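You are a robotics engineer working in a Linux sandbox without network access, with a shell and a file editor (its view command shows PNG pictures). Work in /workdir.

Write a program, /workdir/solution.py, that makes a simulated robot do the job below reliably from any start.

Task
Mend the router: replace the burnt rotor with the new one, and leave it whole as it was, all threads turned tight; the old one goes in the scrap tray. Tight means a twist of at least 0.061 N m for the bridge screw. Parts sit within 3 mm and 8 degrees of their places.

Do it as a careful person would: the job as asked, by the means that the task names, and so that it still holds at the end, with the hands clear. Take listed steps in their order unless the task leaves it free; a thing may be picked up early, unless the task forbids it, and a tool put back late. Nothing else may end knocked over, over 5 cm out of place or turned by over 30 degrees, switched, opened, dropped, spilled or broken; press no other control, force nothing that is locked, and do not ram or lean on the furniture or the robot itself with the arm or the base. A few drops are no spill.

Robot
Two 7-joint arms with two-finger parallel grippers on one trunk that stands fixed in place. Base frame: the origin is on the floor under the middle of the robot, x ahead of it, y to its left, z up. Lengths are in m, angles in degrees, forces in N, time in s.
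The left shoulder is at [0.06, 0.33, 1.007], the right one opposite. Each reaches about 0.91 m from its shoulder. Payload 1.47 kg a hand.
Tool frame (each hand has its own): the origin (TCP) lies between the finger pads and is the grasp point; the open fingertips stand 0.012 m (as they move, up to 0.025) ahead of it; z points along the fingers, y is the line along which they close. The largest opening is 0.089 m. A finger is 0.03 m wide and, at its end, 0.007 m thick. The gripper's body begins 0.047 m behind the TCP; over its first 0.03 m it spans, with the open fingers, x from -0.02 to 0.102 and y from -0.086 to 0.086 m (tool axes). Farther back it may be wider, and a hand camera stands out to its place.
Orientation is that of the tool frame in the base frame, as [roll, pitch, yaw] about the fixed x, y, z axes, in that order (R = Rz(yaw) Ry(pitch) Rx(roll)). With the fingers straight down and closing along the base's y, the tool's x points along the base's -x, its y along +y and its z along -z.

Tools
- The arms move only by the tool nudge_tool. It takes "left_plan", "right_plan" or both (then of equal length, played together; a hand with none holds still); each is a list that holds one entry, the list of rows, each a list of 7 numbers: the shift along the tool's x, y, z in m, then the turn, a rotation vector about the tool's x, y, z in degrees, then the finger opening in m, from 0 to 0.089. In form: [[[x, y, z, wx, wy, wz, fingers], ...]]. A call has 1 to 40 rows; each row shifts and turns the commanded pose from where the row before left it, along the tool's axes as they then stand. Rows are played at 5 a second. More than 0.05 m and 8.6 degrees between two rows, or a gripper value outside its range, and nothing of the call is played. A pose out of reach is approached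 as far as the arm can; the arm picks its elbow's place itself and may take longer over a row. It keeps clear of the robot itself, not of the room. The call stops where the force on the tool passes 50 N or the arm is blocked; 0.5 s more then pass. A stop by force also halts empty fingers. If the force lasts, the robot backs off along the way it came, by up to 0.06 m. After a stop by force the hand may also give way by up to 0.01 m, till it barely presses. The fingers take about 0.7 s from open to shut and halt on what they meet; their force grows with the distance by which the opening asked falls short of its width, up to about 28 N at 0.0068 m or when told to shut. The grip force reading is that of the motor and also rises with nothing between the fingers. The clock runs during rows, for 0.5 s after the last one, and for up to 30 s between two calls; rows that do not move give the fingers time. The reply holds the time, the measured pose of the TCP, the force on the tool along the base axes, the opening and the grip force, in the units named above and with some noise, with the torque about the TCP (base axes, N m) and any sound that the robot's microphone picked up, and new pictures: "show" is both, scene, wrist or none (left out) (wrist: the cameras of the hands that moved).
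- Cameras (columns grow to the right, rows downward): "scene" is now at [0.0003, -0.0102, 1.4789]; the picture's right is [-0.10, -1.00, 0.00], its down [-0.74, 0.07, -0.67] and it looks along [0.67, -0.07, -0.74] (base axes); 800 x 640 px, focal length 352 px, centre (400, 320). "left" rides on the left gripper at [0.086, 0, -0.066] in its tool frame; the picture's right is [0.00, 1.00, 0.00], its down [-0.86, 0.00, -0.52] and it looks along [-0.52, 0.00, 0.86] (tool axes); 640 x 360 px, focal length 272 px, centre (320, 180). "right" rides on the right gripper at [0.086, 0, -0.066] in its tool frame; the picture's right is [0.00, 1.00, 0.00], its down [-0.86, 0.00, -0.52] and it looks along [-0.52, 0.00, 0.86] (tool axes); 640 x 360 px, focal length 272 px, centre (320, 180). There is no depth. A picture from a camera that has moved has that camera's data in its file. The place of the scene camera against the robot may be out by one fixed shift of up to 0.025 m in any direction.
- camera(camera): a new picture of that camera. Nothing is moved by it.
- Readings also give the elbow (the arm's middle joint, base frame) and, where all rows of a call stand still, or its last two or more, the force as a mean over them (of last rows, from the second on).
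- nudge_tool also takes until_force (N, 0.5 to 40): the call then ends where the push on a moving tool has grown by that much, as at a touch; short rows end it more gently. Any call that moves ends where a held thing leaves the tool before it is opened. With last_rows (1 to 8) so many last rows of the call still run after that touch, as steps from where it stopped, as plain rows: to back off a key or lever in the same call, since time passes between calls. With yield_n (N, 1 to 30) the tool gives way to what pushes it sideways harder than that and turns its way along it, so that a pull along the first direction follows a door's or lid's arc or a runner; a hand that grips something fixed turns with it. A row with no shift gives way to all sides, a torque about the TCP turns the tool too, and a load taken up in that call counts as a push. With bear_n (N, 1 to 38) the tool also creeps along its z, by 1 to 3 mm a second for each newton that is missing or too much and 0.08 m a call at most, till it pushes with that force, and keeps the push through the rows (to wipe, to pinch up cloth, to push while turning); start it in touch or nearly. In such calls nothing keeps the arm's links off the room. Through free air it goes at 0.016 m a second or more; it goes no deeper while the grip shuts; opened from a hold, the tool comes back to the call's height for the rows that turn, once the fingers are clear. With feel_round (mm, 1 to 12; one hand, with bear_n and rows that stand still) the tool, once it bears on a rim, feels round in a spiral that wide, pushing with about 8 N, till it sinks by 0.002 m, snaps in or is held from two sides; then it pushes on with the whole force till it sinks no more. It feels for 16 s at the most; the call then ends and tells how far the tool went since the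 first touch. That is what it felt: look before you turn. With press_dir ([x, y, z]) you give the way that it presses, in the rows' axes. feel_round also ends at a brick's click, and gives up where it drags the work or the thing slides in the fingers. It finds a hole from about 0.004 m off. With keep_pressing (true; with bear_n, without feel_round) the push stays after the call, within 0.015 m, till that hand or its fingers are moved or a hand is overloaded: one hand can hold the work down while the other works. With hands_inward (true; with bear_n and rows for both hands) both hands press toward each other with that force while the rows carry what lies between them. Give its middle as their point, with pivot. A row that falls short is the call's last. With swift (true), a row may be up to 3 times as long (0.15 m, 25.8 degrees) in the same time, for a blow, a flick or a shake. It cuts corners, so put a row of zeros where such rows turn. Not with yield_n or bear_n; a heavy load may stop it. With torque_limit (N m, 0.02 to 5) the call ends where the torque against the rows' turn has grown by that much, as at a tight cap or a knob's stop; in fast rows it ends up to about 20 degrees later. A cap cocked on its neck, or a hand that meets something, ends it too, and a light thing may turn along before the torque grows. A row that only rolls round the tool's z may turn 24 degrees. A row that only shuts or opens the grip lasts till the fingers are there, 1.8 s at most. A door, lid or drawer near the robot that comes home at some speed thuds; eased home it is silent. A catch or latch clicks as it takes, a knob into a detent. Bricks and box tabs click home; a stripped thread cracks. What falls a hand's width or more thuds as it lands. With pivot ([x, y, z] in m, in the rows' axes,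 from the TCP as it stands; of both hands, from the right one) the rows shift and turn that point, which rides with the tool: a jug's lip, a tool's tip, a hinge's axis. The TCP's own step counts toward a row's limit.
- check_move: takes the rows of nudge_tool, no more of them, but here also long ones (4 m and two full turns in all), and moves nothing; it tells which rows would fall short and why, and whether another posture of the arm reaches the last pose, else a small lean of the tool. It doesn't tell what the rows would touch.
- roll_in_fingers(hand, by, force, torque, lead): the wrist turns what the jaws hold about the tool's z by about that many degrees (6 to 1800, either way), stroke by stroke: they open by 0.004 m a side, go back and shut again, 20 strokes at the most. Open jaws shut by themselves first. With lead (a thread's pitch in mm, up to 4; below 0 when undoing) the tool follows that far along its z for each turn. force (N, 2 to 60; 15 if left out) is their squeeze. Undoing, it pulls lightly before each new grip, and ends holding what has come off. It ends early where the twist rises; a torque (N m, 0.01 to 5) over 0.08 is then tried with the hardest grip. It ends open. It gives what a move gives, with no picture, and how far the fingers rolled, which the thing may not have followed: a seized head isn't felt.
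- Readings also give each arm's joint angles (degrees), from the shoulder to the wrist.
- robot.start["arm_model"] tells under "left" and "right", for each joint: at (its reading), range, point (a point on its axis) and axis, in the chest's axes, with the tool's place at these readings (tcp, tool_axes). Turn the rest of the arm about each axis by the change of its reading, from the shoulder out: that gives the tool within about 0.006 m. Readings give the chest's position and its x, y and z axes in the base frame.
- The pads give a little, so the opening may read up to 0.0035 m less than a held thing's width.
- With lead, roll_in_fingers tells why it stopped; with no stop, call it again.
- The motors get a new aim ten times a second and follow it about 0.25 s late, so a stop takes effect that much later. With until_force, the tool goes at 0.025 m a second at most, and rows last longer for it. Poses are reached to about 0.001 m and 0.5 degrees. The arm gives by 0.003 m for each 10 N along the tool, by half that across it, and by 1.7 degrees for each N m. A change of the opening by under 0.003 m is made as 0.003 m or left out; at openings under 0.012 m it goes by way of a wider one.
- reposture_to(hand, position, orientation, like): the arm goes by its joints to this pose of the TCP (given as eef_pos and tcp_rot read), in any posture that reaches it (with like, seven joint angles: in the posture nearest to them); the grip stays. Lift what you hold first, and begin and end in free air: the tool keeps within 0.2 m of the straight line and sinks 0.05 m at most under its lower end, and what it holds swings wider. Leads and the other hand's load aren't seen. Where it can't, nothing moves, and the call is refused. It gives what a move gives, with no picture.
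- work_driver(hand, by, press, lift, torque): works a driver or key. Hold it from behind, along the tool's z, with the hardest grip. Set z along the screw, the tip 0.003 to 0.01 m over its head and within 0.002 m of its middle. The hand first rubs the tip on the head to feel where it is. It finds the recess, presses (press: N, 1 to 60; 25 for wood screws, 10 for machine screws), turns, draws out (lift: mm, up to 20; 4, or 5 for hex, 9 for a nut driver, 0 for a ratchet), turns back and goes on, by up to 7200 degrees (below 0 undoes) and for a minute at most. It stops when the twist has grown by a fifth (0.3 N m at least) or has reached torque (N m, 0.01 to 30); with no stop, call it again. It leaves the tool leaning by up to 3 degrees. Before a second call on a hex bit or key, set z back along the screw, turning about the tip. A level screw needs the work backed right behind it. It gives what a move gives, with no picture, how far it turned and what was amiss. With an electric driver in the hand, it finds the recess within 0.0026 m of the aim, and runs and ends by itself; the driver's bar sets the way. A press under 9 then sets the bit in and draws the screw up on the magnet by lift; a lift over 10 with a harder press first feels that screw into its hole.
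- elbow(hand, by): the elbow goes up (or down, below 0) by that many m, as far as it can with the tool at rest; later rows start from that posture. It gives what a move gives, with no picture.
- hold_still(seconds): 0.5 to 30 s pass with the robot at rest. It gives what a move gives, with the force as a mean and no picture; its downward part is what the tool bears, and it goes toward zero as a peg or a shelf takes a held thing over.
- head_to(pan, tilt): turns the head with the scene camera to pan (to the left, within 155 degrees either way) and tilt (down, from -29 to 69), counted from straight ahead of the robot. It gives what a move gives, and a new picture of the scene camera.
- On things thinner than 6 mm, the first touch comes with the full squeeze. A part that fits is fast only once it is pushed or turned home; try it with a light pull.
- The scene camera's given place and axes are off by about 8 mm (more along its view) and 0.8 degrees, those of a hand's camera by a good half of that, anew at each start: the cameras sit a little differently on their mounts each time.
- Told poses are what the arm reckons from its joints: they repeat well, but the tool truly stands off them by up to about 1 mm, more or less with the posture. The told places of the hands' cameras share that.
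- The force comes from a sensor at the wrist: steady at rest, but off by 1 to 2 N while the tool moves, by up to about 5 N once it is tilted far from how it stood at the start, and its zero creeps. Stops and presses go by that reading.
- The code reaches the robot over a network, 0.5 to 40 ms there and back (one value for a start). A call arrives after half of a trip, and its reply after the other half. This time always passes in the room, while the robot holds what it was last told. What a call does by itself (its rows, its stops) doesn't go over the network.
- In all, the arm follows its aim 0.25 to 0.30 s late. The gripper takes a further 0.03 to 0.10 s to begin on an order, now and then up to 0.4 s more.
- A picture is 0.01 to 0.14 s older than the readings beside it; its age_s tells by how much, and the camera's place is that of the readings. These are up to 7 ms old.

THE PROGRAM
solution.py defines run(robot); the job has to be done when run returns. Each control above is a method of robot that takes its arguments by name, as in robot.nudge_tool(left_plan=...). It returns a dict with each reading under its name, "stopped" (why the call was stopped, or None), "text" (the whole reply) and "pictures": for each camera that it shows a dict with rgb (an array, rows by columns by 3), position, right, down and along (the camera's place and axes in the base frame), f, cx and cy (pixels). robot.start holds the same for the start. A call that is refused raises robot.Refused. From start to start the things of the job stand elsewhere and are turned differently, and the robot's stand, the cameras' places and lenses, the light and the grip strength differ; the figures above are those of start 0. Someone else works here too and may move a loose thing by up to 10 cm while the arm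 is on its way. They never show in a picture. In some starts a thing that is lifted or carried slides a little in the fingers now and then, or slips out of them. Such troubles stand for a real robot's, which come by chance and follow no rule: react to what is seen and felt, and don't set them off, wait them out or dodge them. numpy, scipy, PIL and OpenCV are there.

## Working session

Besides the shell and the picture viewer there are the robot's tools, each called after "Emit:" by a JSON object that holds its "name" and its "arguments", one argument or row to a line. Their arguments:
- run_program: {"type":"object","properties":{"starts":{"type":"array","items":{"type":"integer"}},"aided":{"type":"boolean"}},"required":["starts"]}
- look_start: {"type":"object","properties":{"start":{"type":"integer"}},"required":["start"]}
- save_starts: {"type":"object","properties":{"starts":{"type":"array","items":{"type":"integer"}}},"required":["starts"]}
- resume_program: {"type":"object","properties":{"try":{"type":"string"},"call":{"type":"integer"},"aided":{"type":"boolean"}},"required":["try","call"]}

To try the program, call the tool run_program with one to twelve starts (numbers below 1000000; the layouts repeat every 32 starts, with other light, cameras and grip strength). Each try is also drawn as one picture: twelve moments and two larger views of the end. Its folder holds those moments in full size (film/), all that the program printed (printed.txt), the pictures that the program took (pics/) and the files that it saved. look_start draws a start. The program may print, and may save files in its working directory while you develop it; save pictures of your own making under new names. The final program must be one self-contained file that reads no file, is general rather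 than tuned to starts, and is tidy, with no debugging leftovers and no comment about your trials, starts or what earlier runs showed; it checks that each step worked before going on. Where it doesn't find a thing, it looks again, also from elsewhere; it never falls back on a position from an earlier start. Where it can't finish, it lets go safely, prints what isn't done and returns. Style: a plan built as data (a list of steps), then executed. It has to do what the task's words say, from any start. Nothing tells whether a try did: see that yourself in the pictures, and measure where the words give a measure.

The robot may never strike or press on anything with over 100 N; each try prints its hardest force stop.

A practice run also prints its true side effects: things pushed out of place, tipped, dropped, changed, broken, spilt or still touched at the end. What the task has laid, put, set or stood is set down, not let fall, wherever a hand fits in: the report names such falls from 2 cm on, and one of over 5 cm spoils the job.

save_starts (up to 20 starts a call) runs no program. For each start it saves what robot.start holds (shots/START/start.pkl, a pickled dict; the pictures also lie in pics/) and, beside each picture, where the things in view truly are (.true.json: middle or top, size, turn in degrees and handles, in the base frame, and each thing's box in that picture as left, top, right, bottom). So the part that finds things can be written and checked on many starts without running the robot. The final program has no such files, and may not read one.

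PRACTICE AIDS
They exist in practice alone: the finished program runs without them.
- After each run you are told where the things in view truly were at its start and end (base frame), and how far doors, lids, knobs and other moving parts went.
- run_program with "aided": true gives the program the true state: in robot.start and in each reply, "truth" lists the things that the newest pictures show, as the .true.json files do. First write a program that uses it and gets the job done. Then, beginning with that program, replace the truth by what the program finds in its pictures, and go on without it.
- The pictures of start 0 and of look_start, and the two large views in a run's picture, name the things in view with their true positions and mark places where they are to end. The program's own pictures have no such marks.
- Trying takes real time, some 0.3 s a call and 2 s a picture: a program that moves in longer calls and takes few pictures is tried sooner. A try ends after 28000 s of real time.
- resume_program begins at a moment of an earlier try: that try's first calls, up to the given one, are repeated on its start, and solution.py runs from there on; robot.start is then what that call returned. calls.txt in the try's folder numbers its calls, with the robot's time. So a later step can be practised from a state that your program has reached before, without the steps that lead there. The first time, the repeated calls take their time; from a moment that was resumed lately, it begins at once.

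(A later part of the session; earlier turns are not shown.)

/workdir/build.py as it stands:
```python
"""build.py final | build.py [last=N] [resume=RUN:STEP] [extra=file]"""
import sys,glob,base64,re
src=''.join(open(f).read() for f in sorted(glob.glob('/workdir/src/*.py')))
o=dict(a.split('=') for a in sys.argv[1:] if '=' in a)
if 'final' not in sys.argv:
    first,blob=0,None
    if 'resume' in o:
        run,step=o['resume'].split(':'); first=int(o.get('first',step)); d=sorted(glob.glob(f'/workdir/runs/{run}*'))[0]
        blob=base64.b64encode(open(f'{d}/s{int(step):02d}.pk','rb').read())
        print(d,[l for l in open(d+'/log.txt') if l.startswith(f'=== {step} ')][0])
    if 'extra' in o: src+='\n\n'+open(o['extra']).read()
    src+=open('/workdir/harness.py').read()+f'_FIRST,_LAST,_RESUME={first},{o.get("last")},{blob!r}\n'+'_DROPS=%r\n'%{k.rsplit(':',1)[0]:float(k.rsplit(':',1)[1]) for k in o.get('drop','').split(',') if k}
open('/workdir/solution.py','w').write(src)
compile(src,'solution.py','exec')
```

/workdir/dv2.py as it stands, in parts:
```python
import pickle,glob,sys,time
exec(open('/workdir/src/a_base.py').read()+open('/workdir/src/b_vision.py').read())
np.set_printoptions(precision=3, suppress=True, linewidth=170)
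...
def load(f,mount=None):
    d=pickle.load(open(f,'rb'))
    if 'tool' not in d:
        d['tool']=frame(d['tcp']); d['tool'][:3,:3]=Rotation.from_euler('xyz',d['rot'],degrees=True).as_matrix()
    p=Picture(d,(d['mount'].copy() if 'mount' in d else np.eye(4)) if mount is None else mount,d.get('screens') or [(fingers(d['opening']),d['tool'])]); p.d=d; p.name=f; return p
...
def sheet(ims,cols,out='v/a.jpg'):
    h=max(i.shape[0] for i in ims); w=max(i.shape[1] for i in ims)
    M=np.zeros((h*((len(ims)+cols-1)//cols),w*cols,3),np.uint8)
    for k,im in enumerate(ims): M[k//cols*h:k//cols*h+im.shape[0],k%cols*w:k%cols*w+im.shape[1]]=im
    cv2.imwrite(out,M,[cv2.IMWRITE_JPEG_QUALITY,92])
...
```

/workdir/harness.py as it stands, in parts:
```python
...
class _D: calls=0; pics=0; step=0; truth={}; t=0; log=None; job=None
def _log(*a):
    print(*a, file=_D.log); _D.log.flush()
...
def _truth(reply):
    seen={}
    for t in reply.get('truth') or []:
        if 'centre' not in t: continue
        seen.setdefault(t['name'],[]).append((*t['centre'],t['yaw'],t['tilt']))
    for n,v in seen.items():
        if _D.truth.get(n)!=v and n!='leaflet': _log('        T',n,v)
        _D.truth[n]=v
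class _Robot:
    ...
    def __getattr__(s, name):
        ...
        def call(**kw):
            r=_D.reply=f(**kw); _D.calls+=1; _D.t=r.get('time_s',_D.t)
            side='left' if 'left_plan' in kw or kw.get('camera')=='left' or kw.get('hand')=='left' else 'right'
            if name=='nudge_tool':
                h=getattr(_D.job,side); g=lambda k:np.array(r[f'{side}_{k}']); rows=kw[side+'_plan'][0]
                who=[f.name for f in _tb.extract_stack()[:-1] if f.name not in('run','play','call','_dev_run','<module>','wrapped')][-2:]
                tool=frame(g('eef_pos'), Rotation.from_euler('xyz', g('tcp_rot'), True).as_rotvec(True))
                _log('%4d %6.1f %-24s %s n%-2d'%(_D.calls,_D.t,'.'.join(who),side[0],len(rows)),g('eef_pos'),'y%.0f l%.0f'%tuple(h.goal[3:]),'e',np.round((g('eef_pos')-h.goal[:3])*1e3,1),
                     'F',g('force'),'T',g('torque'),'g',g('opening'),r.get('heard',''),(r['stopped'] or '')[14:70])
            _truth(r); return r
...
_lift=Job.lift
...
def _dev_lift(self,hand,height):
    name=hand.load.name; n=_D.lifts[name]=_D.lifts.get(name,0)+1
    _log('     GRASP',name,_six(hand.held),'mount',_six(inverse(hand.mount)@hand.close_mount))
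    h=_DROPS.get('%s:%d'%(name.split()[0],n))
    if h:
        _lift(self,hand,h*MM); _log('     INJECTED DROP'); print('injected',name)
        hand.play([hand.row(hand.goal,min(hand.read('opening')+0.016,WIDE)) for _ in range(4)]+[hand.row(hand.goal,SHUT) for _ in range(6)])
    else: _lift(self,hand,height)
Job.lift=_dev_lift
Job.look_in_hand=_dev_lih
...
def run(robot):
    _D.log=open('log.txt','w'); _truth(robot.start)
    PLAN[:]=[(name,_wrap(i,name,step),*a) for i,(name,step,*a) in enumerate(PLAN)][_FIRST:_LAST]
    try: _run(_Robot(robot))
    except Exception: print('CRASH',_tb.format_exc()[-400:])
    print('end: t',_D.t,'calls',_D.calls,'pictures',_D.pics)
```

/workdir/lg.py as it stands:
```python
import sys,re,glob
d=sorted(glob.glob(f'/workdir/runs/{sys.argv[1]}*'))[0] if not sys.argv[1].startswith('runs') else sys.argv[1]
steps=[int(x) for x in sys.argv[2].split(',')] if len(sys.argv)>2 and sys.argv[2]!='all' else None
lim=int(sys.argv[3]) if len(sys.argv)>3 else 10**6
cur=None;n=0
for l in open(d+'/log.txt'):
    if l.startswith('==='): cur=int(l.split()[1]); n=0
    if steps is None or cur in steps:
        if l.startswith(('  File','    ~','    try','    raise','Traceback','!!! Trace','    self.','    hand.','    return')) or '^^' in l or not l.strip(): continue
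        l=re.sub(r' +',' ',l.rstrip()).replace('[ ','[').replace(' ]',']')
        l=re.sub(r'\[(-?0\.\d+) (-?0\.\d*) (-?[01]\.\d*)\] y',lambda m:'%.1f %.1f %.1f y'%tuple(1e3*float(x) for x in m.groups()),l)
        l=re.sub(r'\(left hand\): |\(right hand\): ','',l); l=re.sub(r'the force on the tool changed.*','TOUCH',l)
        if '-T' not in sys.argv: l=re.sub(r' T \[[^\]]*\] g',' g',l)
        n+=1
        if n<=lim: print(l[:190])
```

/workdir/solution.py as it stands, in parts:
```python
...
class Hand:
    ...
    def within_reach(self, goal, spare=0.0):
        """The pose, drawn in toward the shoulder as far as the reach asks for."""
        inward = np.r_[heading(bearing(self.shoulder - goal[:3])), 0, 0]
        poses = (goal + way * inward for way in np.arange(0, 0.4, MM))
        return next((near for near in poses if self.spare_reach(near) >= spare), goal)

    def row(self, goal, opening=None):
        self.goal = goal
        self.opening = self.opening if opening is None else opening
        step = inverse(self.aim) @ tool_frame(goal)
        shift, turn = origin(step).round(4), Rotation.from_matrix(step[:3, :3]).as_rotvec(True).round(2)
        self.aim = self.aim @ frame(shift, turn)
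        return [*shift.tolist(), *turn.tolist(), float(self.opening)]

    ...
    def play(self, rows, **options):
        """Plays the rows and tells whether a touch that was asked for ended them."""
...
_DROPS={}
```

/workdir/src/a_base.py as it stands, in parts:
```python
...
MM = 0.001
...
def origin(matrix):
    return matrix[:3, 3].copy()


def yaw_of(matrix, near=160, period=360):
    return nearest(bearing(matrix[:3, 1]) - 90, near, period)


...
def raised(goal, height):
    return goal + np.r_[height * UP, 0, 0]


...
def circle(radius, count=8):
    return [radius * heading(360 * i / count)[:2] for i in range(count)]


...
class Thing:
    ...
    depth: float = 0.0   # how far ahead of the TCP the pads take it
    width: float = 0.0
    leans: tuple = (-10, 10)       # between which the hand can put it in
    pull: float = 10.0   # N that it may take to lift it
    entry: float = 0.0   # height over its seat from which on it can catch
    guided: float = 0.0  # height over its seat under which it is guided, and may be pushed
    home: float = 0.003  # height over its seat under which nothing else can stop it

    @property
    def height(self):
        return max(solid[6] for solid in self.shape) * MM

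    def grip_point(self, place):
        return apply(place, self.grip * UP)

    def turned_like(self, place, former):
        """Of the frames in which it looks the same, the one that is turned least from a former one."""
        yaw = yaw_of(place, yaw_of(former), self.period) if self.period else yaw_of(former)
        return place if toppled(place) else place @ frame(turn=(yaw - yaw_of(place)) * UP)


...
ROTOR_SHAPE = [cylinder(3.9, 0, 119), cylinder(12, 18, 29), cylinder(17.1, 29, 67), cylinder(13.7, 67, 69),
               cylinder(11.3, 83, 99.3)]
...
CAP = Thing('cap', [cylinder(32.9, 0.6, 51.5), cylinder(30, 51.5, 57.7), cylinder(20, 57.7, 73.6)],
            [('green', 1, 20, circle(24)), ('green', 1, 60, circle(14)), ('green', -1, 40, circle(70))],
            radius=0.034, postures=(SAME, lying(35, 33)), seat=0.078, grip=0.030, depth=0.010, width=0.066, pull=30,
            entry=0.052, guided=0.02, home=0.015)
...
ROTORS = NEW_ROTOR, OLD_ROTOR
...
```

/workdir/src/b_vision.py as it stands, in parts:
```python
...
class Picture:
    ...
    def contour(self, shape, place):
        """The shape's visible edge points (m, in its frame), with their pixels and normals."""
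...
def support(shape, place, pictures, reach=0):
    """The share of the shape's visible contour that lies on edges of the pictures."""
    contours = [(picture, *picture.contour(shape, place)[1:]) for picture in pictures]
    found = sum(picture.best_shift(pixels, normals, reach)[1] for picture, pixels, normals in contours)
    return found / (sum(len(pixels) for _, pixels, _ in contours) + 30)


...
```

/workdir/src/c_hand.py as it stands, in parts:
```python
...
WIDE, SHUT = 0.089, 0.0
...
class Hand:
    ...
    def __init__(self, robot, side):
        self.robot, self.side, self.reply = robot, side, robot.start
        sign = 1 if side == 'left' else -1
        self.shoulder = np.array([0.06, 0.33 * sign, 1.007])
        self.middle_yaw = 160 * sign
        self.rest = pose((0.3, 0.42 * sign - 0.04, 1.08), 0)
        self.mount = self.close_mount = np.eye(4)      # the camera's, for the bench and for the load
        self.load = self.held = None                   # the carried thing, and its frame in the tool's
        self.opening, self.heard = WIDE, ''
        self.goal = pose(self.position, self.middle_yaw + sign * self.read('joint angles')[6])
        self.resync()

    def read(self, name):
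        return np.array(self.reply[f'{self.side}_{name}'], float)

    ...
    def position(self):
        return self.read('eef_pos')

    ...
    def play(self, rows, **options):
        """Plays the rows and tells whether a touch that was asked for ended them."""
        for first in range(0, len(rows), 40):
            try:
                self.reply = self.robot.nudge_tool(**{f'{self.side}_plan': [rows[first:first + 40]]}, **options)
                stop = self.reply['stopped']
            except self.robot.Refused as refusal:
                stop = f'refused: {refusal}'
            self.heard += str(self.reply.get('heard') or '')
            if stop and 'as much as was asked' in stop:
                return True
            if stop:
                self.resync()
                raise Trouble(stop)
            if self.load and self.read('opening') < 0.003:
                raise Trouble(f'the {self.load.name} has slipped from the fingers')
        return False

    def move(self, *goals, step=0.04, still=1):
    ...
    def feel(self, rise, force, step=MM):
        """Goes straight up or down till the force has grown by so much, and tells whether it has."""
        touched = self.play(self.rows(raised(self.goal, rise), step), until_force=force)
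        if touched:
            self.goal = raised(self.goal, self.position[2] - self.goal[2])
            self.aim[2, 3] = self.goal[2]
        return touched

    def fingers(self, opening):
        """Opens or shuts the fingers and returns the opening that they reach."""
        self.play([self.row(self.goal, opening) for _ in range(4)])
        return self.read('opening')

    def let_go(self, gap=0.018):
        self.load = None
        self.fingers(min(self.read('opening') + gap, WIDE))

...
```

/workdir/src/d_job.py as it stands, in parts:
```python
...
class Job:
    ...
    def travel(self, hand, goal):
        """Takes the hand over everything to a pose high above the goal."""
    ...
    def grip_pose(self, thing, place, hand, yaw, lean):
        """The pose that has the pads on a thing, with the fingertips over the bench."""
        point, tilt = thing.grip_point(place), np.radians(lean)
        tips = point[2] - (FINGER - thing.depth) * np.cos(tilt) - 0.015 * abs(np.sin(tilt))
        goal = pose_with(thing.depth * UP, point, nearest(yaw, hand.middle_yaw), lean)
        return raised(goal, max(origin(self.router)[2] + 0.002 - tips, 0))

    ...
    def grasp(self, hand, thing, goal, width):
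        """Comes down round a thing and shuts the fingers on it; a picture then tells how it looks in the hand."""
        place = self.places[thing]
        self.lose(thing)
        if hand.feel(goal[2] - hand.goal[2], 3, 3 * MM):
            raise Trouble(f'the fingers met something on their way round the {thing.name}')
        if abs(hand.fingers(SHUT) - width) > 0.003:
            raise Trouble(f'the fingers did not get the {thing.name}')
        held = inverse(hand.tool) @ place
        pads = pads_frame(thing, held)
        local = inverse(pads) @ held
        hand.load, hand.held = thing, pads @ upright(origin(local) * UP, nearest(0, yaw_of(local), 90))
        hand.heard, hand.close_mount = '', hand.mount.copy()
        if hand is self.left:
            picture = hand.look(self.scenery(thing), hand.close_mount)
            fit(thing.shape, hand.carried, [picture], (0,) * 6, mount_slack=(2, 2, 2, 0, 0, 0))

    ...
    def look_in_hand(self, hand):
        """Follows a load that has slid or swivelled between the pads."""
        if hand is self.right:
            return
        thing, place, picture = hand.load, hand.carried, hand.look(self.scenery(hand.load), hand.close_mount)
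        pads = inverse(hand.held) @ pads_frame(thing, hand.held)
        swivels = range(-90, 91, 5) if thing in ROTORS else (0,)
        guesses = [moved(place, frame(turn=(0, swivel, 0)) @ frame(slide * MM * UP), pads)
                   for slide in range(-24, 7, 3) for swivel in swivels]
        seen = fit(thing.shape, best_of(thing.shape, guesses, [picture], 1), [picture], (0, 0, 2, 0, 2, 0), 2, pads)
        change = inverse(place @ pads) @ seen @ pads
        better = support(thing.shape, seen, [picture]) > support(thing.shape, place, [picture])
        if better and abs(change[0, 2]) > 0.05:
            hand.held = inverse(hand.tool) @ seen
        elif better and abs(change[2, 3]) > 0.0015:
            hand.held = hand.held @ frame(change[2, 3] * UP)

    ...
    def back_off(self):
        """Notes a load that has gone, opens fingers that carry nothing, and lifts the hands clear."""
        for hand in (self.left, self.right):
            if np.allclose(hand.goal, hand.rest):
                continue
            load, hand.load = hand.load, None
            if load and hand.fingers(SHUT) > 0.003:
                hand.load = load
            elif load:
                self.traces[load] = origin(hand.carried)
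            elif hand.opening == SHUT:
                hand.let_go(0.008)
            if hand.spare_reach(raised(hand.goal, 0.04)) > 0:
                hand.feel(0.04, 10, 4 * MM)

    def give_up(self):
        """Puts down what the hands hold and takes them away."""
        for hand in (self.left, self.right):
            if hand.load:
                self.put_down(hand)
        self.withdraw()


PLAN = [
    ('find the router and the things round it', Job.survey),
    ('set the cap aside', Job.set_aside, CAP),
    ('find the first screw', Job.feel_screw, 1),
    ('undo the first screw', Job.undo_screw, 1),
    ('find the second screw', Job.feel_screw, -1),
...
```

```bash
cd /workdir && python lg.py 039_start17 9 60 | grep -v "^ T bridge\|^ T bearing" | cut -c1-150 | head -70; python lg.py 039_start17 16,17 14 | grep -v "^ T " | cut -c1-190; grep -A3 "arm was blocked" runs/039_start17/log.txt | tail -5 | cut -c1-400
```

```text
=== 9 put the new rotor in (call 135, t 446)
 136 453.9 travel.move l n37 677.4 -27.3 949.7 y294 l12 e [-0.1 0.5 -0.3] F [0.1 -0.1 -0.1] g 0.0424
 picture p09_020.pkl
 138 455.4 pick_up.move l n4 677.3 -27.3 907.7 y294 l12 e [0.3 -0.1 -0.2] F [-0.1 0. -0.1] g 0.0424
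 picture p09_021.pkl
 140 456.5 pick_up.move l n3 677.5 -27.1 904.5 y294 l12 e [0.3 -0.3 -0.4] F [0.1 -0.1 -0.1] g 0.0424
 141 461.1 grasp.feel l n20 677.6 -27.2 846.0 y294 l12 e [0.4 -0.4 -0.9] F [0.1 -0.2 0.1] g 0.0424
 142 462.8 grasp.fingers l n4 677.7 -27.1 846.2 y294 l12 e [0.5 -0.3 -0.7] F [0.1 -0.3 0.1] g 0.0228
 picture p09_022.pkl
 GRASP new rotor [19.24 0.00 105.25 | -120.95 -120.95 12.71] mount [-0.77 -0.46 -1.27 | 0.00 -0.00 0.00]
 144 469.0 lift.feel l n28 677.6 -26.7 928.8 y294 l12 e [0.4 0.1 -0.1] F [0.3 0. -3.8] g 0.0228
 T new rotor [(0.679, -0.03, 0.882, 107.0, 0)]
 145 470.7 travel.move l n6 677.9 -26.6 1016.9 y294 l12 e [0.7 0.2 -0.1] F [0.1 0. -3.7] g 0.0228
 T new rotor [(0.68, -0.03, 0.97, 107.0, 0)]
 picture p09_023.pkl
 support look_in_hand 0.34
 support look_in_hand 0.34
 HELD new rotor change [-0.00 -17.83 -15.63 | -49.61 -0.00 -0.00] TAKEN
 147 479.4 travel.move l n30 646.3 54.0 1038.1 y99 l-38 e [-0.2 -0. 0.3] F [0.6 -0.1 -3.7] g 0.0224
 T new rotor [(0.652, 0.025, 1.002, -94.0, 41)]
 picture p09_024.pkl
 support look_in_hand 0.32
 support look_in_hand 0.01
 HELD new rotor change [-0.00 6.11 -8.71 | 11.31 0.00 -0.00] TAKEN
 149 483.3 insert.move l n7 647.0 50.4 976.9 y99 l-26 e [-0. -0.6 0.2] F [0.4 -0.3 -3.8] g 0.0224
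 T new rotor [(0.651, 0.029, 0.935, -92.0, 29)]
 150 491.9 insert.feel l n40 647.3 50.6 936.2 y99 l-26 e [0.3 -0.4 53.5] F [0.3 -0.2 -3.6] g 0.0224
 T new rotor [(0.651, 0.029, 0.895, -92.0, 29)]
 151 493.3 insert.feel l n40 646.8 50.3 934.8 y99 l-26 e [-0.2 -0.7 52.1] F [0.4 -0.6 -2.9] g 0.0224 5 TOUCH
 T new rotor [(0.651, 0.029, 0.893, -92.0, 29)]
 152 495.2 insert.feel l n40 647.7 51.8 932.9 y99 l-26 e [0.7 0.8 50.2] F [1. -0.4 -1.8] g 0.0224 7 TOUCH
 T new rotor [(0.652, 0.029, 0.892, -93.0, 32)]
 picture p09_025.pkl
 support look_in_hand 0.26
 support look_in_hand 0.25
 HELD new rotor change [-0.00 -0.02 2.75 | -0.04 -0.00 -0.00] TAKEN
 MISSED [-0.04 -0.81 47.96]
 154 498.4 insert.move l n3 646.5 50.6 936.4 y99 l-26 e [-0. -0.3 0.5] F [0.5 -0.2 -3.8] g 0.0224
 T new rotor [(0.65, 0.028, 0.896, -93.0, 32)]
 155 500.1 insert.feel l n40 646.9 50.3 932.8 y99 l-26 e [0.4 -0.6 52.8] F [0.4 -0.6 -2.7] g 0.0224 6 TOUCH
 T new rotor [(0.651, 0.028, 0.892, -93.0, 32)]
 156 502.3 insert.feel l n40 646.8 52.1 931.6 y99 l-26 e [0.3 1.2 51.7] F [0.7 -0.2 -2.3] g 0.0224 8 TOUCH
 T new rotor [(0.651, 0.029, 0.892, -93.0, 34)]
 picture p09_026.pkl
 support look_in_hand 0.27
 support look_in_hand 0.23
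 HELD new rotor change [0.00 -37.61 22.89 | -80.07 -0.00 0.00] TAKEN
 MISSED [128.02 0.43 143.77]
 158 508.5 insert.move l n18 653.4 9.1 1020.8 y99 l-106 e [0.1 -0. 0.3] F [1.6 -0.1 -3.9] g 0.0224
 T new rotor [(0.661, -0.033, 1.014, -100.0, 56)]
 159 517.0 insert.feel l n40 653.2 8.7 980.8 y99 l-106 e [-0.1 -0.4 112.1] F [1.7 0. -3.6] g 0.0224
 T new rotor [(0.661, -0.033, 0.974, -100.0, 56)]
 160 525.6 insert.feel l n40 653.4 9.7 941.2 y99 l-106 e [0.1 0.6 72.5] F [1.7 -0.1 -3.7] g 0.0224
 T new rotor [(0.661, -0.032, 0.934, -100.0, 56)]
 161 529.2 insert.feel l n40 653.5 9.2 927.5 y99 l-106 e [0.2 0.1 58.8] F [1.6 -0.2 -3.7] g 0.0224 16 TOUCH
 T new rotor [(0.661, -0.033, 0.92, -100.0, 56)]
 162 536.4 insert.feel l n40 653.5 9.0 899.2 y99 l-106 e [0.2 -0.1 30.5] F [1.8 -0.4 -1.6] g 0.0224 33 TOUCH
 T new rotor [(0.661, -0.033, 0.891, -100.0, 55)]
 picture p09_027.pkl
 support look_in_hand 0.34
=== 9 put the new rotor in (call 178, t 584)
 179 587.9 look_round.move l n17 568.7 30.3 954.6 y10 l25 e [-0.7 0.5 0.3] F [0.2 0.2 -0.3] g 0.04
 picture p09_031.pkl
 181 591.9 look_round.move l n17 648.1 43.9 954.6 y100 l0 e [-0.1 0.3 0.3] F [0. 0. -0.1] g 0.04
 picture p09_032.pkl
 183 595.3 look_round.move l n14 647.9 43.8 954.3 y190 l0 e [-0.3 0.2 0.] F [0. 0. -0.1] g 0.04
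 picture p09_033.pkl
 185 599.0 look_round.move l n16 636.0 112.7 954.1 y280 l20 e [-0. 0.1 -0.2] F [0.3 -0.3 -0.2] g 0.04
 picture p09_034.pkl
 find new rotor None 2.7s
=== 16 put the driver back (call 361, t 1202)
 362 1203.0 travel.move r n4 648.9 19.5 1001.8 y-142 l-20 e [-0.8 -0.4 -0.2] F [0.7 0.4 -0.5] g 0.024
 363 1205.4 travel.move r n9 729.6 -167.4 1001.9 y-148 l-20 e [0.2 -0.6 -0.1] F [0.8 0.5 -0.2] g 0.024
 364 1207.5 insert.move r n8 729.4 -166.6 892.0 y-148 l-20 e [0. 0.2 -0.2] F [0.8 0.5 -0.2] g 0.024
 365 1214.9 insert.feel r n40 729.3 -166.9 859.1 y-148 l-20 e [-0.1 -0.1 18.9] F [1.1 0.4 -0.4] g 0.024 35 TOUCH
 366 1219.3 insert.feel r n19 729.9 -167.1 845.3 y-148 l-20 e [0.5 -0.3 5.1] F [-1. -0.5 5.8] g 0.024
 367 1221.2 let_go.fingers r n4 729.8 -167.1 845.3 y-148 l-20 e [0.4 -0.3 5.1] F [0.8 0.4 0.3] g 0.042
 368 1222.7 release.move r n5 729.4 -166.7 891.2 y-148 l-20 e [0. 0.1 1.] F [0.9 0.2 0.5] g 0.042
=== 17 put the cap on (call 369, t 1223)
 370 1231.4 withdraw.move r n36 315.7 -442.3 1075.3 y0 l0 e [15.7 17.7 -4.7] F [0.7 0.6 0.5] g 0.042 36 the arm was blocked (forearm on someth
!!! Trouble('stopped in row 36 the arm was blocked (forearm on something outside); the commanded pose is now the measured one')
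 371 1234.0 back_off.feel r n10 315.4 -442.0 1115.5 y-4 l-1 e [-0.3 0.3 0.2] F [0.7 0.3 0.1] g 0.042
=== 17 put the cap on (call 371, t 1234)
 372 1235.3 withdraw.move r n4 300.3 -459.7 1079.6 y0 l0 e [0.3 0.3 -0.4] F [0.9 0.5 0.4] g 0.042
 373 1240.4 travel.move l n23 504.9 123.2 949.4 y99 l0 e [-0.2 -0.6 -0.6] F [-0.1 0.3 -0.7] g 0.0864
 picture p17_062.pkl
 375 1242.0 pick_up.move l n5 504.7 123.3 855.6 y99 l0 e [-0.4 -0.5 -0.3] F [0. 0.4 -0.4] g 0.0864
 picture p17_063.pkl
 377 1243.2 pick_up.move l n3 504.7 123.7 852.7 y99 l0 e [-0.4 -0.1 -0.2] F [0.1 0.2 -0.5] g 0.0864
 378 1248.8 grasp.feel l n25 504.5 123.2 778.1 y99 l0 e [-0.6 -0.6 -1.2] F [-0.2 0.2 -0.5] g 0.0864
 379 1250.5 grasp.fingers l n4 504.7 123.2 779.4 y99 l0 e [-0.4 -0.6 0.1] F [-0.5 0.6 1.9] g 0.066
 picture p17_064.pkl
 GRASP cap [-0.61 0.00 40.14 | 0.00 179.90 0.00] mount [0.12 0.41 0.93 | 0.00 -0.00 0.00]
 381 1255.1 lift.feel l n20 504.7 123.6 839.0 y99 l0 e [-0.4 -0.2 -0.3] F [0.1 0.2 -1.3] g 0.066
 370 1231.4 withdraw.move            r n36 [ 0.3157 -0.4423  1.0753] y0 l0 e [15.7 17.7 -4.7] F [0.7 0.6 0.5] T [-0.09  0.11 -0.02] g 0.042   36 (right hand): the arm was blocked (forearm on someth
!!! Trouble('stopped in row 36 (right hand): the arm was blocked (forearm on something outside); the commanded pose is now the measured one')
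 371 1234.0 back_off.feel            r n10 [ 0.3154 -0.442   1.1155] y-4 l-1 e [-0.3  0.3  0.2] F [0.7 0.3 0.1] T [-0.05  0.11 -0.01] g 0.042  
=== 17 put the cap on (call 371, t 1234)
 372 1235.3 withdraw.move            r n4  [ 0.3003 -0.4597  1.0796] y0 l0 e [ 0.3  0.3 -0.4] F [0.9 0.5 0.4] T [-0.07  0.13 -0.01] g 0.042  
```

```bash
cd /workdir && python - <<'E'
from dv2 import *
ims=[]
for f in ['runs/039_start17/p09_022.pkl','runs/039_start17/p09_023.pkl']:
    p=load(f); d=p.d
    im=p.rgb[...,::-1].copy()
    if d['held'] is not None:
        p.mount=d['close']
        for u in p.contour(ROTOR_SHAPE,d['tool']@d['held'])[1]: cv2.circle(im,(int(u[0]),int(u[1])),0,(255,0,255),-1)
    ims.append(im)
fs=sorted(glob.glob('runs/039_start17/film/*')); print([f.split('/')[-1] for f in fs])
for f in (fs[0],fs[-1]): ims.append(cv2.resize(cv2.imread(f),(640,512)))
sheet(ims,2)
E
```

```text
['00_0s.png', '01_49s.png', '02_89s.png', '03_135s.png', '04_197s.png', '05_289s.png', '06_413s.png', '07_584s.png', '08_819s.png', '09_963s.png', '10_1136s.png', '11_1298s.png']
```

View /workdir/v/a.jpg

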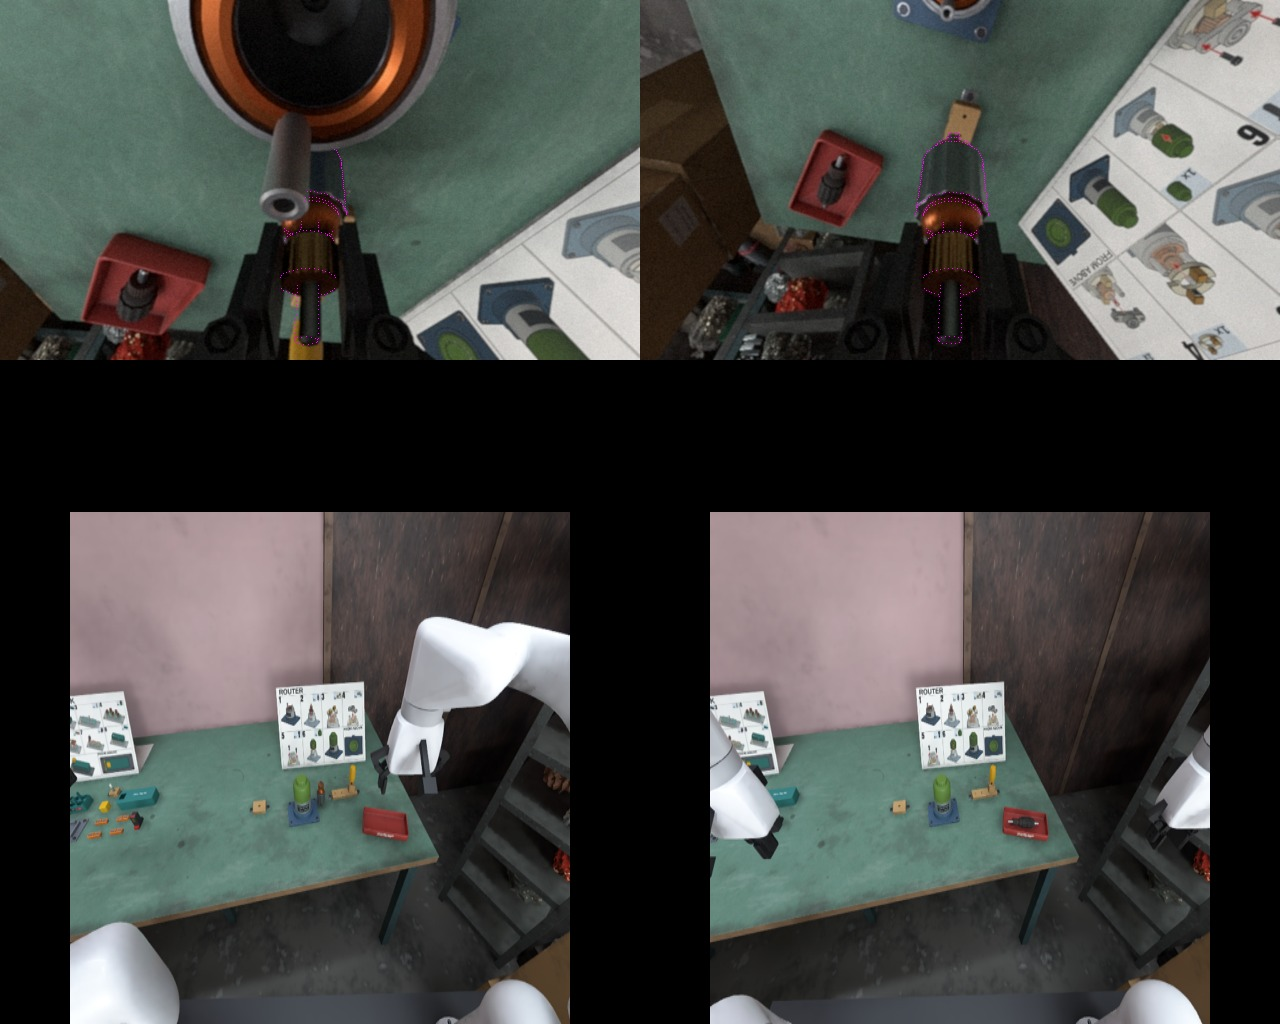

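```bash
cd /workdir && for s in 4 11 8 36 50; do echo S$s; python lg.py 039_start$s 17,18 | grep -A1 -E "insert.feel|press_cap.feel|let_go" | grep -v "^--\|screw" | cut -c1-130; done
```

```text
S4
 299 1017.0 insert.feel l n40 697.9 144.7 883.3 y99 l0 e [0.1 -0.1 31.8] F [-0.2 -0.3 -0.6] g 0.0659
 T router cap [(0.698, 0.144, 0.881, -81.0, 0)]
 300 1022.5 insert.feel l n32 697.6 145.0 859.6 y99 l0 e [-0.2 0.2 8.1] F [0. -0.3 0.1] g 0.0659 25 TOUCH
 T router cap [(0.698, 0.144, 0.857, -81.0, 0)]
 301 1024.7 insert.feel l n9 697.9 144.9 859.6 y99 l0 e [0.1 0.1 8.1] F [-0.7 -0.1 0.7] g 0.0659 8 TOUCH
 T router cap [(0.699, 0.144, 0.857, -81.0, 0)]
 302 1026.6 let_go.fingers l n4 697.0 145.7 859.5 y99 l0 e [-0.8 0.9 -0.1] F [-0.5 -0.1 -0.1] g 0.0836 snap
 T router cap [(0.698, 0.144, 0.857, -81.0, 0)]
 308 1040.3 press_cap.feel l n40 697.7 145.0 918.6 y99 l0 e [-0.2 0.4 28.5] F [-1.3 0. 2.1] g 0.0 35 TOUCH
 309 1041.4 press_cap.move l n2 697.6 145.9 954.9 y99 l0 e [-0.3 1.3 -0.2] F [-0.2 -0.4 -0.4] g 0.0
S11
 299 1001.9 insert.feel l n40 650.1 -5.6 885.6 y99 l-0 e [0.9 0.4 31.9] F [0.7 0. -1.] g 0.0661
 T router cap [(0.649, -0.005, 0.883, -81.0, 0)]
 300 1007.7 insert.feel l n32 649.7 -5.5 862.1 y99 l-0 e [0.5 0.5 8.4] F [-0.1 -0.5 -1.1] g 0.0661 26 TOUCH
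 T router cap [(0.649, -0.005, 0.86, -81.0, 0)]
 301 1010.0 insert.feel l n9 649.9 -5.7 859.3 y99 l-0 e [0.7 0.3 5.6] F [-2. 0.8 5.1] g 0.0661
 T router cap [(0.649, -0.006, 0.857, -81.0, 0)]
 302 1012.0 let_go.fingers l n4 649.8 -5.6 859.4 y99 l-0 e [0.6 0.4 5.7] F [0.6 0.2 -0.2] g 0.0836 snap
 303 1013.6 release.move l n5 650.4 -4.8 904.4 y99 l-0 e [1.2 1.2 0.7] F [0.8 0.1 -0.3] g 0.0836
 308 1026.3 press_cap.feel l n40 650.1 -5.1 920.6 y99 l0 e [0.9 0.5 28.2] F [-0.2 0.3 1.] g 0.0 38 TOUCH
 309 1027.2 press_cap.move l n2 649.5 -4.9 957.7 y99 l0 e [0.3 0.7 0.3] F [0.3 -0.2 -0.1] g 0.0
S8
 318 1030.5 insert.feel l n40 548.5 93.9 882.4 y99 l0 e [0. 0.1 30.9] F [0.1 -0.1 -1.] g 0.0661
 T router cap [(0.549, 0.095, 0.88, -81.0, 0)]
 319 1036.0 insert.feel l n32 548.5 93.6 860.1 y99 l0 e [0. -0.2 8.6] F [-0.3 -0.5 -0.1] g 0.0661 25 TOUCH
 T router cap [(0.549, 0.094, 0.857, -81.0, 0)]
 320 1037.7 insert.feel l n9 548.6 93.5 860.1 y99 l0 e [0.1 -0.3 8.6] F [-0.5 -0.5 0.3] g 0.0661 6 TOUCH
 321 1039.3 let_go.fingers l n4 548.6 94.7 860.1 y99 l0 e [0.1 0.9 0.] F [0. -0.1 -0.3] g 0.084 snap
 322 1040.8 release.move l n5 548.9 94.3 910.2 y99 l0 e [0.4 0.5 0.1] F [-0.1 -0.2 -0.7] g 0.084
 327 1052.4 press_cap.feel l n40 549.1 93.5 919.4 y99 l0 e [0.6 0.1 28.3] F [0.4 0.3 0.3] g 0.0 32 TOUCH
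 328 1053.4 press_cap.move l n2 548.6 93.5 956.2 y99 l0 e [0.1 0.1 0.1] F [0.3 -0.1 -0.7] g 0.0
S36
 307 1026.3 insert.feel l n40 698.9 145.0 885.6 y99 l0 e [0.6 0.3 32.5] F [0. -0.4 -0.7] g 0.066
 T router cap [(0.699, 0.144, 0.883, -81.0, 0)]
 308 1032.5 insert.feel l n32 698.8 145.0 859.6 y99 l0 e [0.5 0.3 6.5] F [-0.3 -0.6 0.4] g 0.066 29 TOUCH
 T router cap [(0.699, 0.144, 0.857, -81.0, 0)]
 309 1034.1 let_go.fingers l n4 698.8 145.0 859.6 y99 l0 e [0.5 0.3 0.] F [0.1 -0.5 -0.1] g 0.0836
 310 1035.6 release.move l n5 698.3 145.4 909.8 y99 l0 e [-0. 0.7 0.2] F [0.2 0. -0.1] g 0.0836
 315 1048.3 press_cap.feel l n40 698.7 143.9 918.4 y99 l0 e [0.3 -0.2 27.4] F [-0.4 -0.3 1.6] g 0.0 snap 37 TOUCH
 T router cap [(0.699, 0.144, 0.856, -81.0, 0)]
S50
 342 1067.5 insert.feel l n40 599.8 -5.1 885.1 y99 l0 e [1.2 0.9 32.4] F [0. 0.1 -0.5] g 0.0659
 T router cap [(0.599, -0.005, 0.882, -81.0, 0)]
 343 1072.9 insert.feel l n32 598.9 -5.9 864.0 y99 l0 e [0.3 0.1 11.3] F [0.2 -0.5 0.6] g 0.0659 24 TOUCH
 T brush ring [(0.599, -0.006, 0.835, -81.0, 0)]
 344 1075.6 insert.feel l n12 599.0 -6.2 860.3 y99 l0 e [0.4 -0.2 7.6] F [-0.8 -2.2 0.8] g 0.0659 11 TOUCH
 T router cap [(0.599, -0.005, 0.857, -81.0, 0)]
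 345 1077.1 let_go.fingers l n4 599.4 -5.0 860.4 y99 l0 e [0.8 1. 0.1] F [0.2 0.2 0.3] g 0.084
 T router cap [(0.599, -0.006, 0.857, -82.0, 0)]
 351 1091.1 press_cap.feel l n40 599.0 -6.0 918.9 y99 l0 e [0.4 0. 27.5] F [-0.2 -0.2 0.5] g 0.0 snap 36 TOUCH
 T router cap [(0.599, -0.006, 0.856, -82.0, 0)]
```

```bash
cd /workdir && cat > ed.py <<'E'
A,B,C,D='src/a_base.py','src/b_vision.py','src/c_hand.py','src/d_job.py'
def sub(f,a,b,n=1):
    s=open(f).read(); assert s.count(a)>=1,(f,a); assert n!=1 or s.count(a)==1,(f,a,s.count(a)); open(f,'w').write(s.replace(a,b))
E
python - <<'E'
from ed import *
sub(C,"""        self.opening, self.heard = WIDE, ''
""","""        self.width = self.last_lean = 0.0              # the opening on the load, and the lean when it was last seen
        self.opening, self.heard = WIDE, ''
""")
sub(C,'''    @property
    def hang(self):''','''    @property
    def gripping(self):
        return abs(self.read('opening') - self.width) < 0.004

    @property
    def hang(self):''')
sub(C,"if self.load and self.read('opening') < 0.003:","if self.load and not self.gripping:")
sub(D,"""        hand.heard, hand.close_mount = '', hand.mount.copy()
""","""        hand.width, hand.last_lean, hand.heard, hand.close_mount = hand.read('opening'), goal[4], '', hand.mount.copy()
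""")
sub(D,'''        """Follows a load that has slid or swivelled between the pads."""''','''        """Follows a load that has slid between the pads, or swivelled there toward the plumb line."""''')
sub(D,'''        swivels = range(-90, 91, 5) if thing in ROTORS else (0,)
''','''        plumbs, hand.last_lean = np.array([hand.last_lean, hand.goal[4]]) - hand.upright_lean, hand.goal[4]
        swivels = np.arange(min(*plumbs, 0) - 8, max(*plumbs, 0) + 9, 4) if thing in ROTORS else (0,)
''')
sub(D,"for slide in range(-24, 7, 3)","for slide in range(-18, 7, 3)")
sub(D,"support(thing.shape, seen, [picture]) > support(thing.shape, place, [picture])\n","support(thing.shape, seen, [picture]) > support(thing.shape, place, [picture]) + 0.02\n")
sub(D,'''            load, hand.load = hand.load, None
            if load and hand.fingers(SHUT) > 0.003:
                hand.load = load
            elif load:
                self.traces[load] = origin(hand.carried)
            elif hand.opening == SHUT:
                hand.let_go(0.008)
''','''            if hand.load:
                with suppress(Trouble):
                    hand.fingers(SHUT)
                self.traces[hand.load] = origin(hand.carried)
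            if hand.opening == SHUT and not (hand.load and hand.gripping):
                hand.let_go(0.008)
''')
sub('harness.py',"""'g',g('opening'),r.get('heard','')""","""'g',g('opening'),'E%s'%np.round(g('elbow'),2) if len(rows)>15 and who[-1]=='move' else '',r.get('heard','')""")
E
cat > v/ex1.py <<'E'
def _pull(job):
    hand=job.left; hand.opening=WIDE
    goal=job.grip_pose(CAP,job.places[CAP],hand,yaw_of(job.router),0)
    job.travel(hand,goal); hand.move(raised(goal,0.06)); hand.feel(-0.06,3,3*MM); hand.fingers(SHUT)
    for f in (3,6,10,15,20,25):
        t=hand.feel(0.012,f); print('pull',f,t,hand.position[2]-goal[2],hand.reply.get('heard'))
        if not t: break
        hand.move(goal)
PLAN[19]=('pull',_pull)
E
python build.py resume=039_start4:19 extra=v/ex1.py; grep -h -E "pop|snap|click" runs/039_start4/log.txt | cut -c1-60,120-220 | sed 's/  */ /g'
```

```text
/workdir/runs/039_start4 === 19 take the hands away (call 309, t 1041)

 19 45.9 lift.feel l n20 [0.6979 0.1451 0. -0.01 -0.01] g 0.0659 pop 
 302 1026.6 let_go.fingers l n4 [0.697 0.1457 0. -0.09 0. ] g 0.0836 snap 
```

Emit:
{"name": "resume_program", "arguments": {
  "try": "039_start4",
  "call": 309,
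  "aided": true
}}

```text
start 4: the program ran to its end; ended at 1064 s after 13 calls; force stops 0; side effects: rt dome is still touched; picture: runs/040_start4/film.png
truly, at the start (base frame, m): new rotor middle [0.699, 0.368, 0.8], turned -123.0 degrees; router cap middle [0.699, 0.144, 0.856], turned -81.0 degrees; scrap tray inside top [0.621, -0.109, 0.744], turned -71.0 degrees; scrap tray middle [0.621, -0.109, 0.754], turned -71.0 degrees
truly, at the end (base frame, m): new rotor middle [0.698, 0.144, 0.81], turned 57.0 degrees; router cap middle [0.698, 0.144, 0.857], turned -81.0 degrees; burnt rotor middle [0.623, -0.102, 0.761], turned 19.0 degrees; scrap tray inside top [0.621, -0.109, 0.744], turned -71.0 degrees; hex screwdriver middle [0.782, -0.064, 0.808], turned -77.0 degrees; leaflet middle [0.908, 0.326, 0.873], turned -72.0 degrees; scrap tray middle [0.621, -0.109, 0.754], turned -71.0 degrees; large carton middle [0.161, -0.714, 0.768], turned -81.0 degrees
pull 3 True -0.0002500000000000835 None
pull 6 True -0.0002500000000000835 None
pull 10 True -0.0002500000000000835 None
pull 15 True -0.0002500000000000835 None
pull 20 False -0.0002500000000000835 None
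The router is mended.
end: t 1064.4 calls 322 pictures 0
```

```bash
cd /workdir && python lg.py 040_start4 all | cut -c1-160; tail -8 runs/040_start4/calls.txt | cut -c1-260
```

```text
 T new rotor [(0.698, 0.144, 0.81, 57.0, 1)]
 T router cap [(0.698, 0.144, 0.857, -81.0, 0)]
 T hex screwdriver [(0.782, -0.064, 0.808, -77.0, 2)]
 T scrap tray [(0.621, -0.109, 0.754, -71.0, 0)]
 T large carton [(0.161, -0.714, 0.768, -81.0, 0)]
=== 19 pull (call 309, t 0)
 310 1042.9 travel.move l n4 697.7 145.2 968.9 y99 l0 e [-0.2 0.6 -1.2] F [-0.3 -0.1 -0.3] g 0.0888
 311 1044.1 _pull.move l n3 697.0 145.5 915.8 y99 l0 e [-0.9 0.9 -0.7] F [-0.3 -0.1 -0.5] g 0.0888
 312 1048.6 _pull.feel l n20 697.3 145.0 855.6 y99 l0 e [-0.6 0.4 -0.8] F [-0.6 -0.3 -0.1] g 0.0888
 313 1050.4 _pull.fingers l n4 697.6 144.7 856.1 y99 l0 e [-0.3 0.1 -0.3] F [-0.1 -0.2 0.] g 0.0659
 314 1051.6 _pull.feel l n12 697.6 144.7 856.2 y99 l0 e [-0.3 0.1 -12.2] F [-0.4 -0.1 -0.2] g 0.0659 4 TOUCH
 315 1052.6 _pull.move l n2 697.6 144.7 856.2 y99 l0 e [-0.3 0.1 -0.3] F [-0.2 -0.2 -0.3] g 0.0659
 316 1054.1 _pull.feel l n12 697.6 144.7 856.2 y99 l0 e [-0.3 0.1 -12.3] F [-0.8 -0.1 -0.1] g 0.0659 5 TOUCH
 317 1055.0 _pull.move l n2 697.6 144.7 856.2 y99 l0 e [-0.3 0.1 -0.3] F [-0.4 -0.1 -0.3] g 0.0659
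 318 1057.0 _pull.feel l n12 697.6 144.7 856.2 y99 l0 e [-0.3 0.1 -12.3] F [-1. -0.1 -0.2] g 0.0659 7 TOUCH
 319 1058.0 _pull.move l n2 697.6 144.7 856.2 y99 l0 e [-0.3 0.1 -0.3] F [-0.5 -0.1 -0.1] g 0.0659
 320 1060.5 _pull.feel l n12 697.6 144.7 856.2 y99 l0 e [-0.3 0.1 -12.3] F [-0.9 -0.1 -0.3] g 0.0659 10 TOUCH
 321 1061.5 _pull.move l n2 697.6 144.7 856.2 y99 l0 e [-0.3 0.1 -0.3] F [-0.4 -0.3 -0.3] g 0.0659
 322 1064.4 _pull.feel l n12 697.5 144.7 856.2 y99 l0 e [-0.4 0.1 -12.3] F [8.2 -2.3 -17.8] g 0.0659
315 1052.6 s nudge_tool
316 1054.1 s nudge_tool
317 1055.0 s nudge_tool
318 1057.0 s nudge_tool
319 1058.0 s nudge_tool
320 1060.5 s nudge_tool
321 1061.5 s nudge_tool
322 1064.4 s nudge_tool
```

```bash
cd /workdir && for r in 039_start36 039_start48; do grep -B2 -A2 "left the tool; the comman$" runs/$r/log.txt | grep -v "!!!" | sed 's/  */ /g; s/ T \[[^]]*\] g/ g/' | cut -c1-170; done; grep -h "support locate" runs/039_start{36,48}/log.txt | cut -c1-100
```

```text
 picture p09_022.pkl
 GRASP new rotor [0.08 0.00 108.95 | 127.08 -127.08 -0.44] mount [0.34 0.13 0.60 | -0.00 0.00 0.00]
 145 457.9 lift.feel l n28 [0.6984 0.3676 0.8668] y99 l0 e [ -0.7 -0.4 -62.6] F [-0.6 -0.1 -0.7] g 0.008 8 (left hand): the held thing left the tool; the comman
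 T new rotor [(0.698, 0.368, 0.8, -120.0, 0)]
     support locate 0.66 [568.69 211.71 738.85 | 0.00 0.00 96.99]
     support locate 0.19 [648.35 45.15 822.85 | 0.00 0.00 99.19]
     support locate 0.42 [572.82 213.30 738.85 | 0.00 0.00 99.20]
     support locate 0.66 [568.45 211.56 739.26 | 0.32 1.30 97.22]
     support locate 0.36 [646.00 46.90 815.14 | -1.95 -2.64 101.40]
     support locate 0.66 [568.47 211.57 739.26 | 0.26 1.27 97.32]
     support locate 0.23 [793.66 -323.52 750.85 | 23.51 -114.52 -114.52]
     support locate 0.49 [732.83 -164.79 754.59 | -0.00 -0.00 -147.45]
     support locate 0.49 [732.83 -164.79 754.59 | -0.00 -0.00 -147.45]
     support locate 0.23 [793.59 -323.38 751.07 | 23.51 -114.55 -114.50]
     support locate 0.49 [731.93 -165.16 754.76 | -0.18 0.07 -147.45]
     support locate 0.49 [731.93 -165.16 754.76 | -0.18 0.07 -147.45]
```

```bash
cd /workdir && python lg.py 039_start36 9 16 | cut -c1-150;  python lg.py 039_start48 10 14 | cut -c1-150 | tail -12; python lg.py 039_start48 16 7 | cut -c1-150
```

```text
=== 9 put the new rotor in (call 136, t 442)
 137 447.1 travel.move l n20 699.4 367.0 951.4 y99 l0 e [0.5 -1.2 1.4] F [-0.1 0. -0.5] g 0.0423
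 picture p09_020.pkl
 139 448.6 pick_up.move l n4 699.1 367.2 909.9 y99 l0 e [0.2 -0.9 1.5] F [0. -0.4 -0.6] g 0.0423
 picture p09_021.pkl
 141 449.8 pick_up.move l n3 699.1 367.2 906.8 y99 l0 e [-0. -0.8 1.4] F [-0.4 -0.4 -0.5] g 0.0423
 142 454.4 grasp.feel l n20 699.2 367.3 848.3 y99 l0 e [0.1 -0.7 1.] F [-0.4 -0.2 -0.1] g 0.0423
 143 456.1 grasp.fingers l n4 699.2 367.3 848.3 y99 l0 e [0.1 -0.7 1.] F [-0.1 -0.1 0.1] g 0.0228
 picture p09_022.pkl
 GRASP new rotor [0.08 0.00 108.95 | 127.08 -127.08 -0.44] mount [0.34 0.13 0.60 | -0.00 0.00 0.00]
 145 457.9 lift.feel l n28 698.4 367.6 866.8 y99 l0 e [-0.7 -0.4 -62.6] F [-0.6 -0.1 -0.7] g 0.008 8 the held thing left the tool; the comman
 T new rotor [(0.698, 0.368, 0.8, -120.0, 0)]
!!! Trouble('stopped in row 8 the held thing left the tool; the commanded pose is now the measured one')
 146 459.3 back_off.fingers l n4 698.5 367.5 866.7 y99 l0 e [0.1 -0.1 -0.1] F [-0.1 -0.3 -0.6] g 0.008
 147 461.9 back_off.feel l n10 698.0 368.2 906.7 y99 l0 e [-0.4 0.6 -0.1] F [-0.5 0.2 -3.9] g 0.008
 T new rotor [(0.698, 0.369, 0.84, -120.0, 0)]
=== 9 put the new rotor in (call 147, t 462)
 148 463.6 travel.move l n6 698.0 367.5 1019.2 y99 l0 e [-0.4 -0.1 0.2] F [-0.4 0.2 -4.1] g 0.008
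 T new rotor [(0.698, 0.368, 0.952, -120.0, 0)]
 picture p09_023.pkl
 support look_in_hand 0.50
 support look_in_hand 0.09
 HELD new rotor change [0.00 -0.00 -18.41 | -0.11 -0.00 -0.00] TAKEN
 150 472.3 travel.move l n31 698.0 144.7 1025.5 y279 l0 e [-0.3 -0.1 0.1] F [-0.4 -0.1 -3.8] g 0.008
 T new rotor [(0.698, 0.144, 0.959, 60.0, 0)]
 picture p09_024.pkl
 support look_in_hand 0.52
 support look_in_hand 0.49
 HELD new rotor change [0.00 0.06 -0.80 | 0.18 0.00 -0.00]
 152 475.7 insert.move l n5 698.3 145.3 965.3 y279 l0 e [-0. 0.5 -0.4] F [0.1 -0.3 -3.7] g 0.008
 T new rotor [(0.698, 0.145, 0.899, 61.0, 0)]
 153 484.3 insert.feel l n40 698.4 144.8 926.0 y279 l0 e [0.1 0. 54.3] F [-0.1 -0.2 -4.1] g 0.008
 picture p10_029.pkl
 169 532.6 look_round.move l n17 573.2 213.5 953.9 y100 l0 e [-0.5 0.2 0.] F [0. -0.2 -0.2] g 0.0
 picture p10_030.pkl
 171 536.0 look_round.move l n14 573.4 212.9 953.7 y190 l0 e [-0.3 -0.4 -0.1] F [-0.2 -0.1 -0.3] g 0.0
 picture p10_031.pkl
 173 539.9 look_round.move l n16 560.9 282.3 954.0 y280 l20 e [-0.6 0. 0.1] F [0. 0. -0.2] g 0.0
 picture p10_032.pkl
 find brush ring ('[568.69 211.71 738.85 | 0.00 0.00 96.99]', 'support 0.66') 2.5s
 support locate 0.66 [568.69 211.71 738.85 | 0.00 0.00 96.99]
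 support locate 0.19 [648.35 45.15 822.85 | 0.00 0.00 99.19]
 support locate 0.42 [572.82 213.30 738.85 | 0.00 0.00 99.20]
 support locate 0.66 [568.45 211.56 739.26 | 0.32 1.30 97.22]
=== 16 put the driver back (call 301, t 991)
 302 992.1 travel.move r n4 649.7 20.1 1002.2 y-135 l-20 e [-0.3 0.5 0.5] F [-0.3 0.1 0.] g 0.024
 T hex screwdriver [(0.651, 0.022, 0.964, -69.0, 0)]
 303 994.7 travel.move r n10 730.1 -166.0 1001.2 y-147 l-20 e [-0.2 0.4 -0.5] F [0. -0.1 0.] g 0.024
 T hex screwdriver [(0.732, -0.165, 0.963, -81.0, 0)]
 304 996.8 insert.move r n8 730.4 -166.3 893.7 y-147 l-20 e [0.1 0.1 0.5] F [-0.5 0.1 0.4] g 0.0 8 the held thing left the tool; the comma
 T hex screwdriver [(0.732, -0.166, 0.808, -58.0, 0)]
=== 16 put the driver back (call 306, t 1001)
 307 1008.3 withdraw.move r n35 299.9 -460.2 1080.3 y0 l0 e [-0.1 -0.2 0.3] F [-0.1 -0.4 0.3] g 0.0
 308 1013.5 look_round.move l n23 631.7 -157.5 954.4 y10 l25 e [1.5 1. 0.6] F [0. 0.4 0.2] g 0.0
 picture p16_043.pkl
 310 1017.5 look_round.move l n17 608.8 -71.7 953.9 y100 l0 e [1.1 1.2 0.] F [0.1 -0.2 0.1] g 0.0
 picture p16_044.pkl
 312 1021.0 look_round.move l n14 608.8 -71.9 954.4 y190 l0 e [1.1 1. 0.6] F [-0.2 0. 0.] g 0.0
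```

```bash
cd /workdir && python - <<'E'
from ed import *
s=open('harness.py').read()
a=s.index("    h=_DROPS.get("); b=s.index("Job.lift=_dev_lift")
s=s[:a]+'''    h=_DROPS.pop(_D.step,None)
    _lift(self,hand,height)
    if h:
        hand.move(hand.within_reach(raised(hand.goal,h*MM-height)),step=0.02)
        _log('     INJECTED DROP'); print('injected',name,'step',_D.step,'h',h)
        hand.play([hand.row(hand.goal,min(hand.read('opening')+0.012,WIDE)) for _ in range(4)]+[hand.row(hand.goal,SHUT) for _ in range(6)])
'''+s[b:]
s=s.replace("""    _D.log=open('log.txt','w'); _truth(robot.start)
""","""    _D.log=open('log.txt','w'); _truth(robot.start)
    if _AUTO:
        rng=np.random.default_rng(int(robot.start['pictures']['scene']['rgb'][::7,::7].sum())+_AUTO[0])
        for st in rng.choice(_AUTO[2],_AUTO[1],replace=False): _DROPS[int(st)]=int(rng.uniform(*{1:(55,110),6:(30,80),7:(35,90),8:(80,140)}.get(st,(50,160))))
""")
open('harness.py','w').write(s)
s=open('build.py').read()
a=s.index("+'_DROPS=%r"); b=s.index("\nopen('/workdir/solution.py'")
s=s[:a]+"""+'_DROPS=%r\\n_AUTO=%s\\n'%({int(k.split(':')[0]):int(k.split(':')[1]) for k in o.get('drop','').split(',') if k},o.get('auto'))"""+s[b:]
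open('build.py','w').write(s)
E
python build.py 'auto=(1,2,[1,6,7,8,9,10,11,14,17])' && tail -3 solution.py
```

```text
_FIRST,_LAST,_RESUME=0,None,None
_DROPS={}
_AUTO=(1,2,[1,6,7,8,9,10,11,14,17])
```

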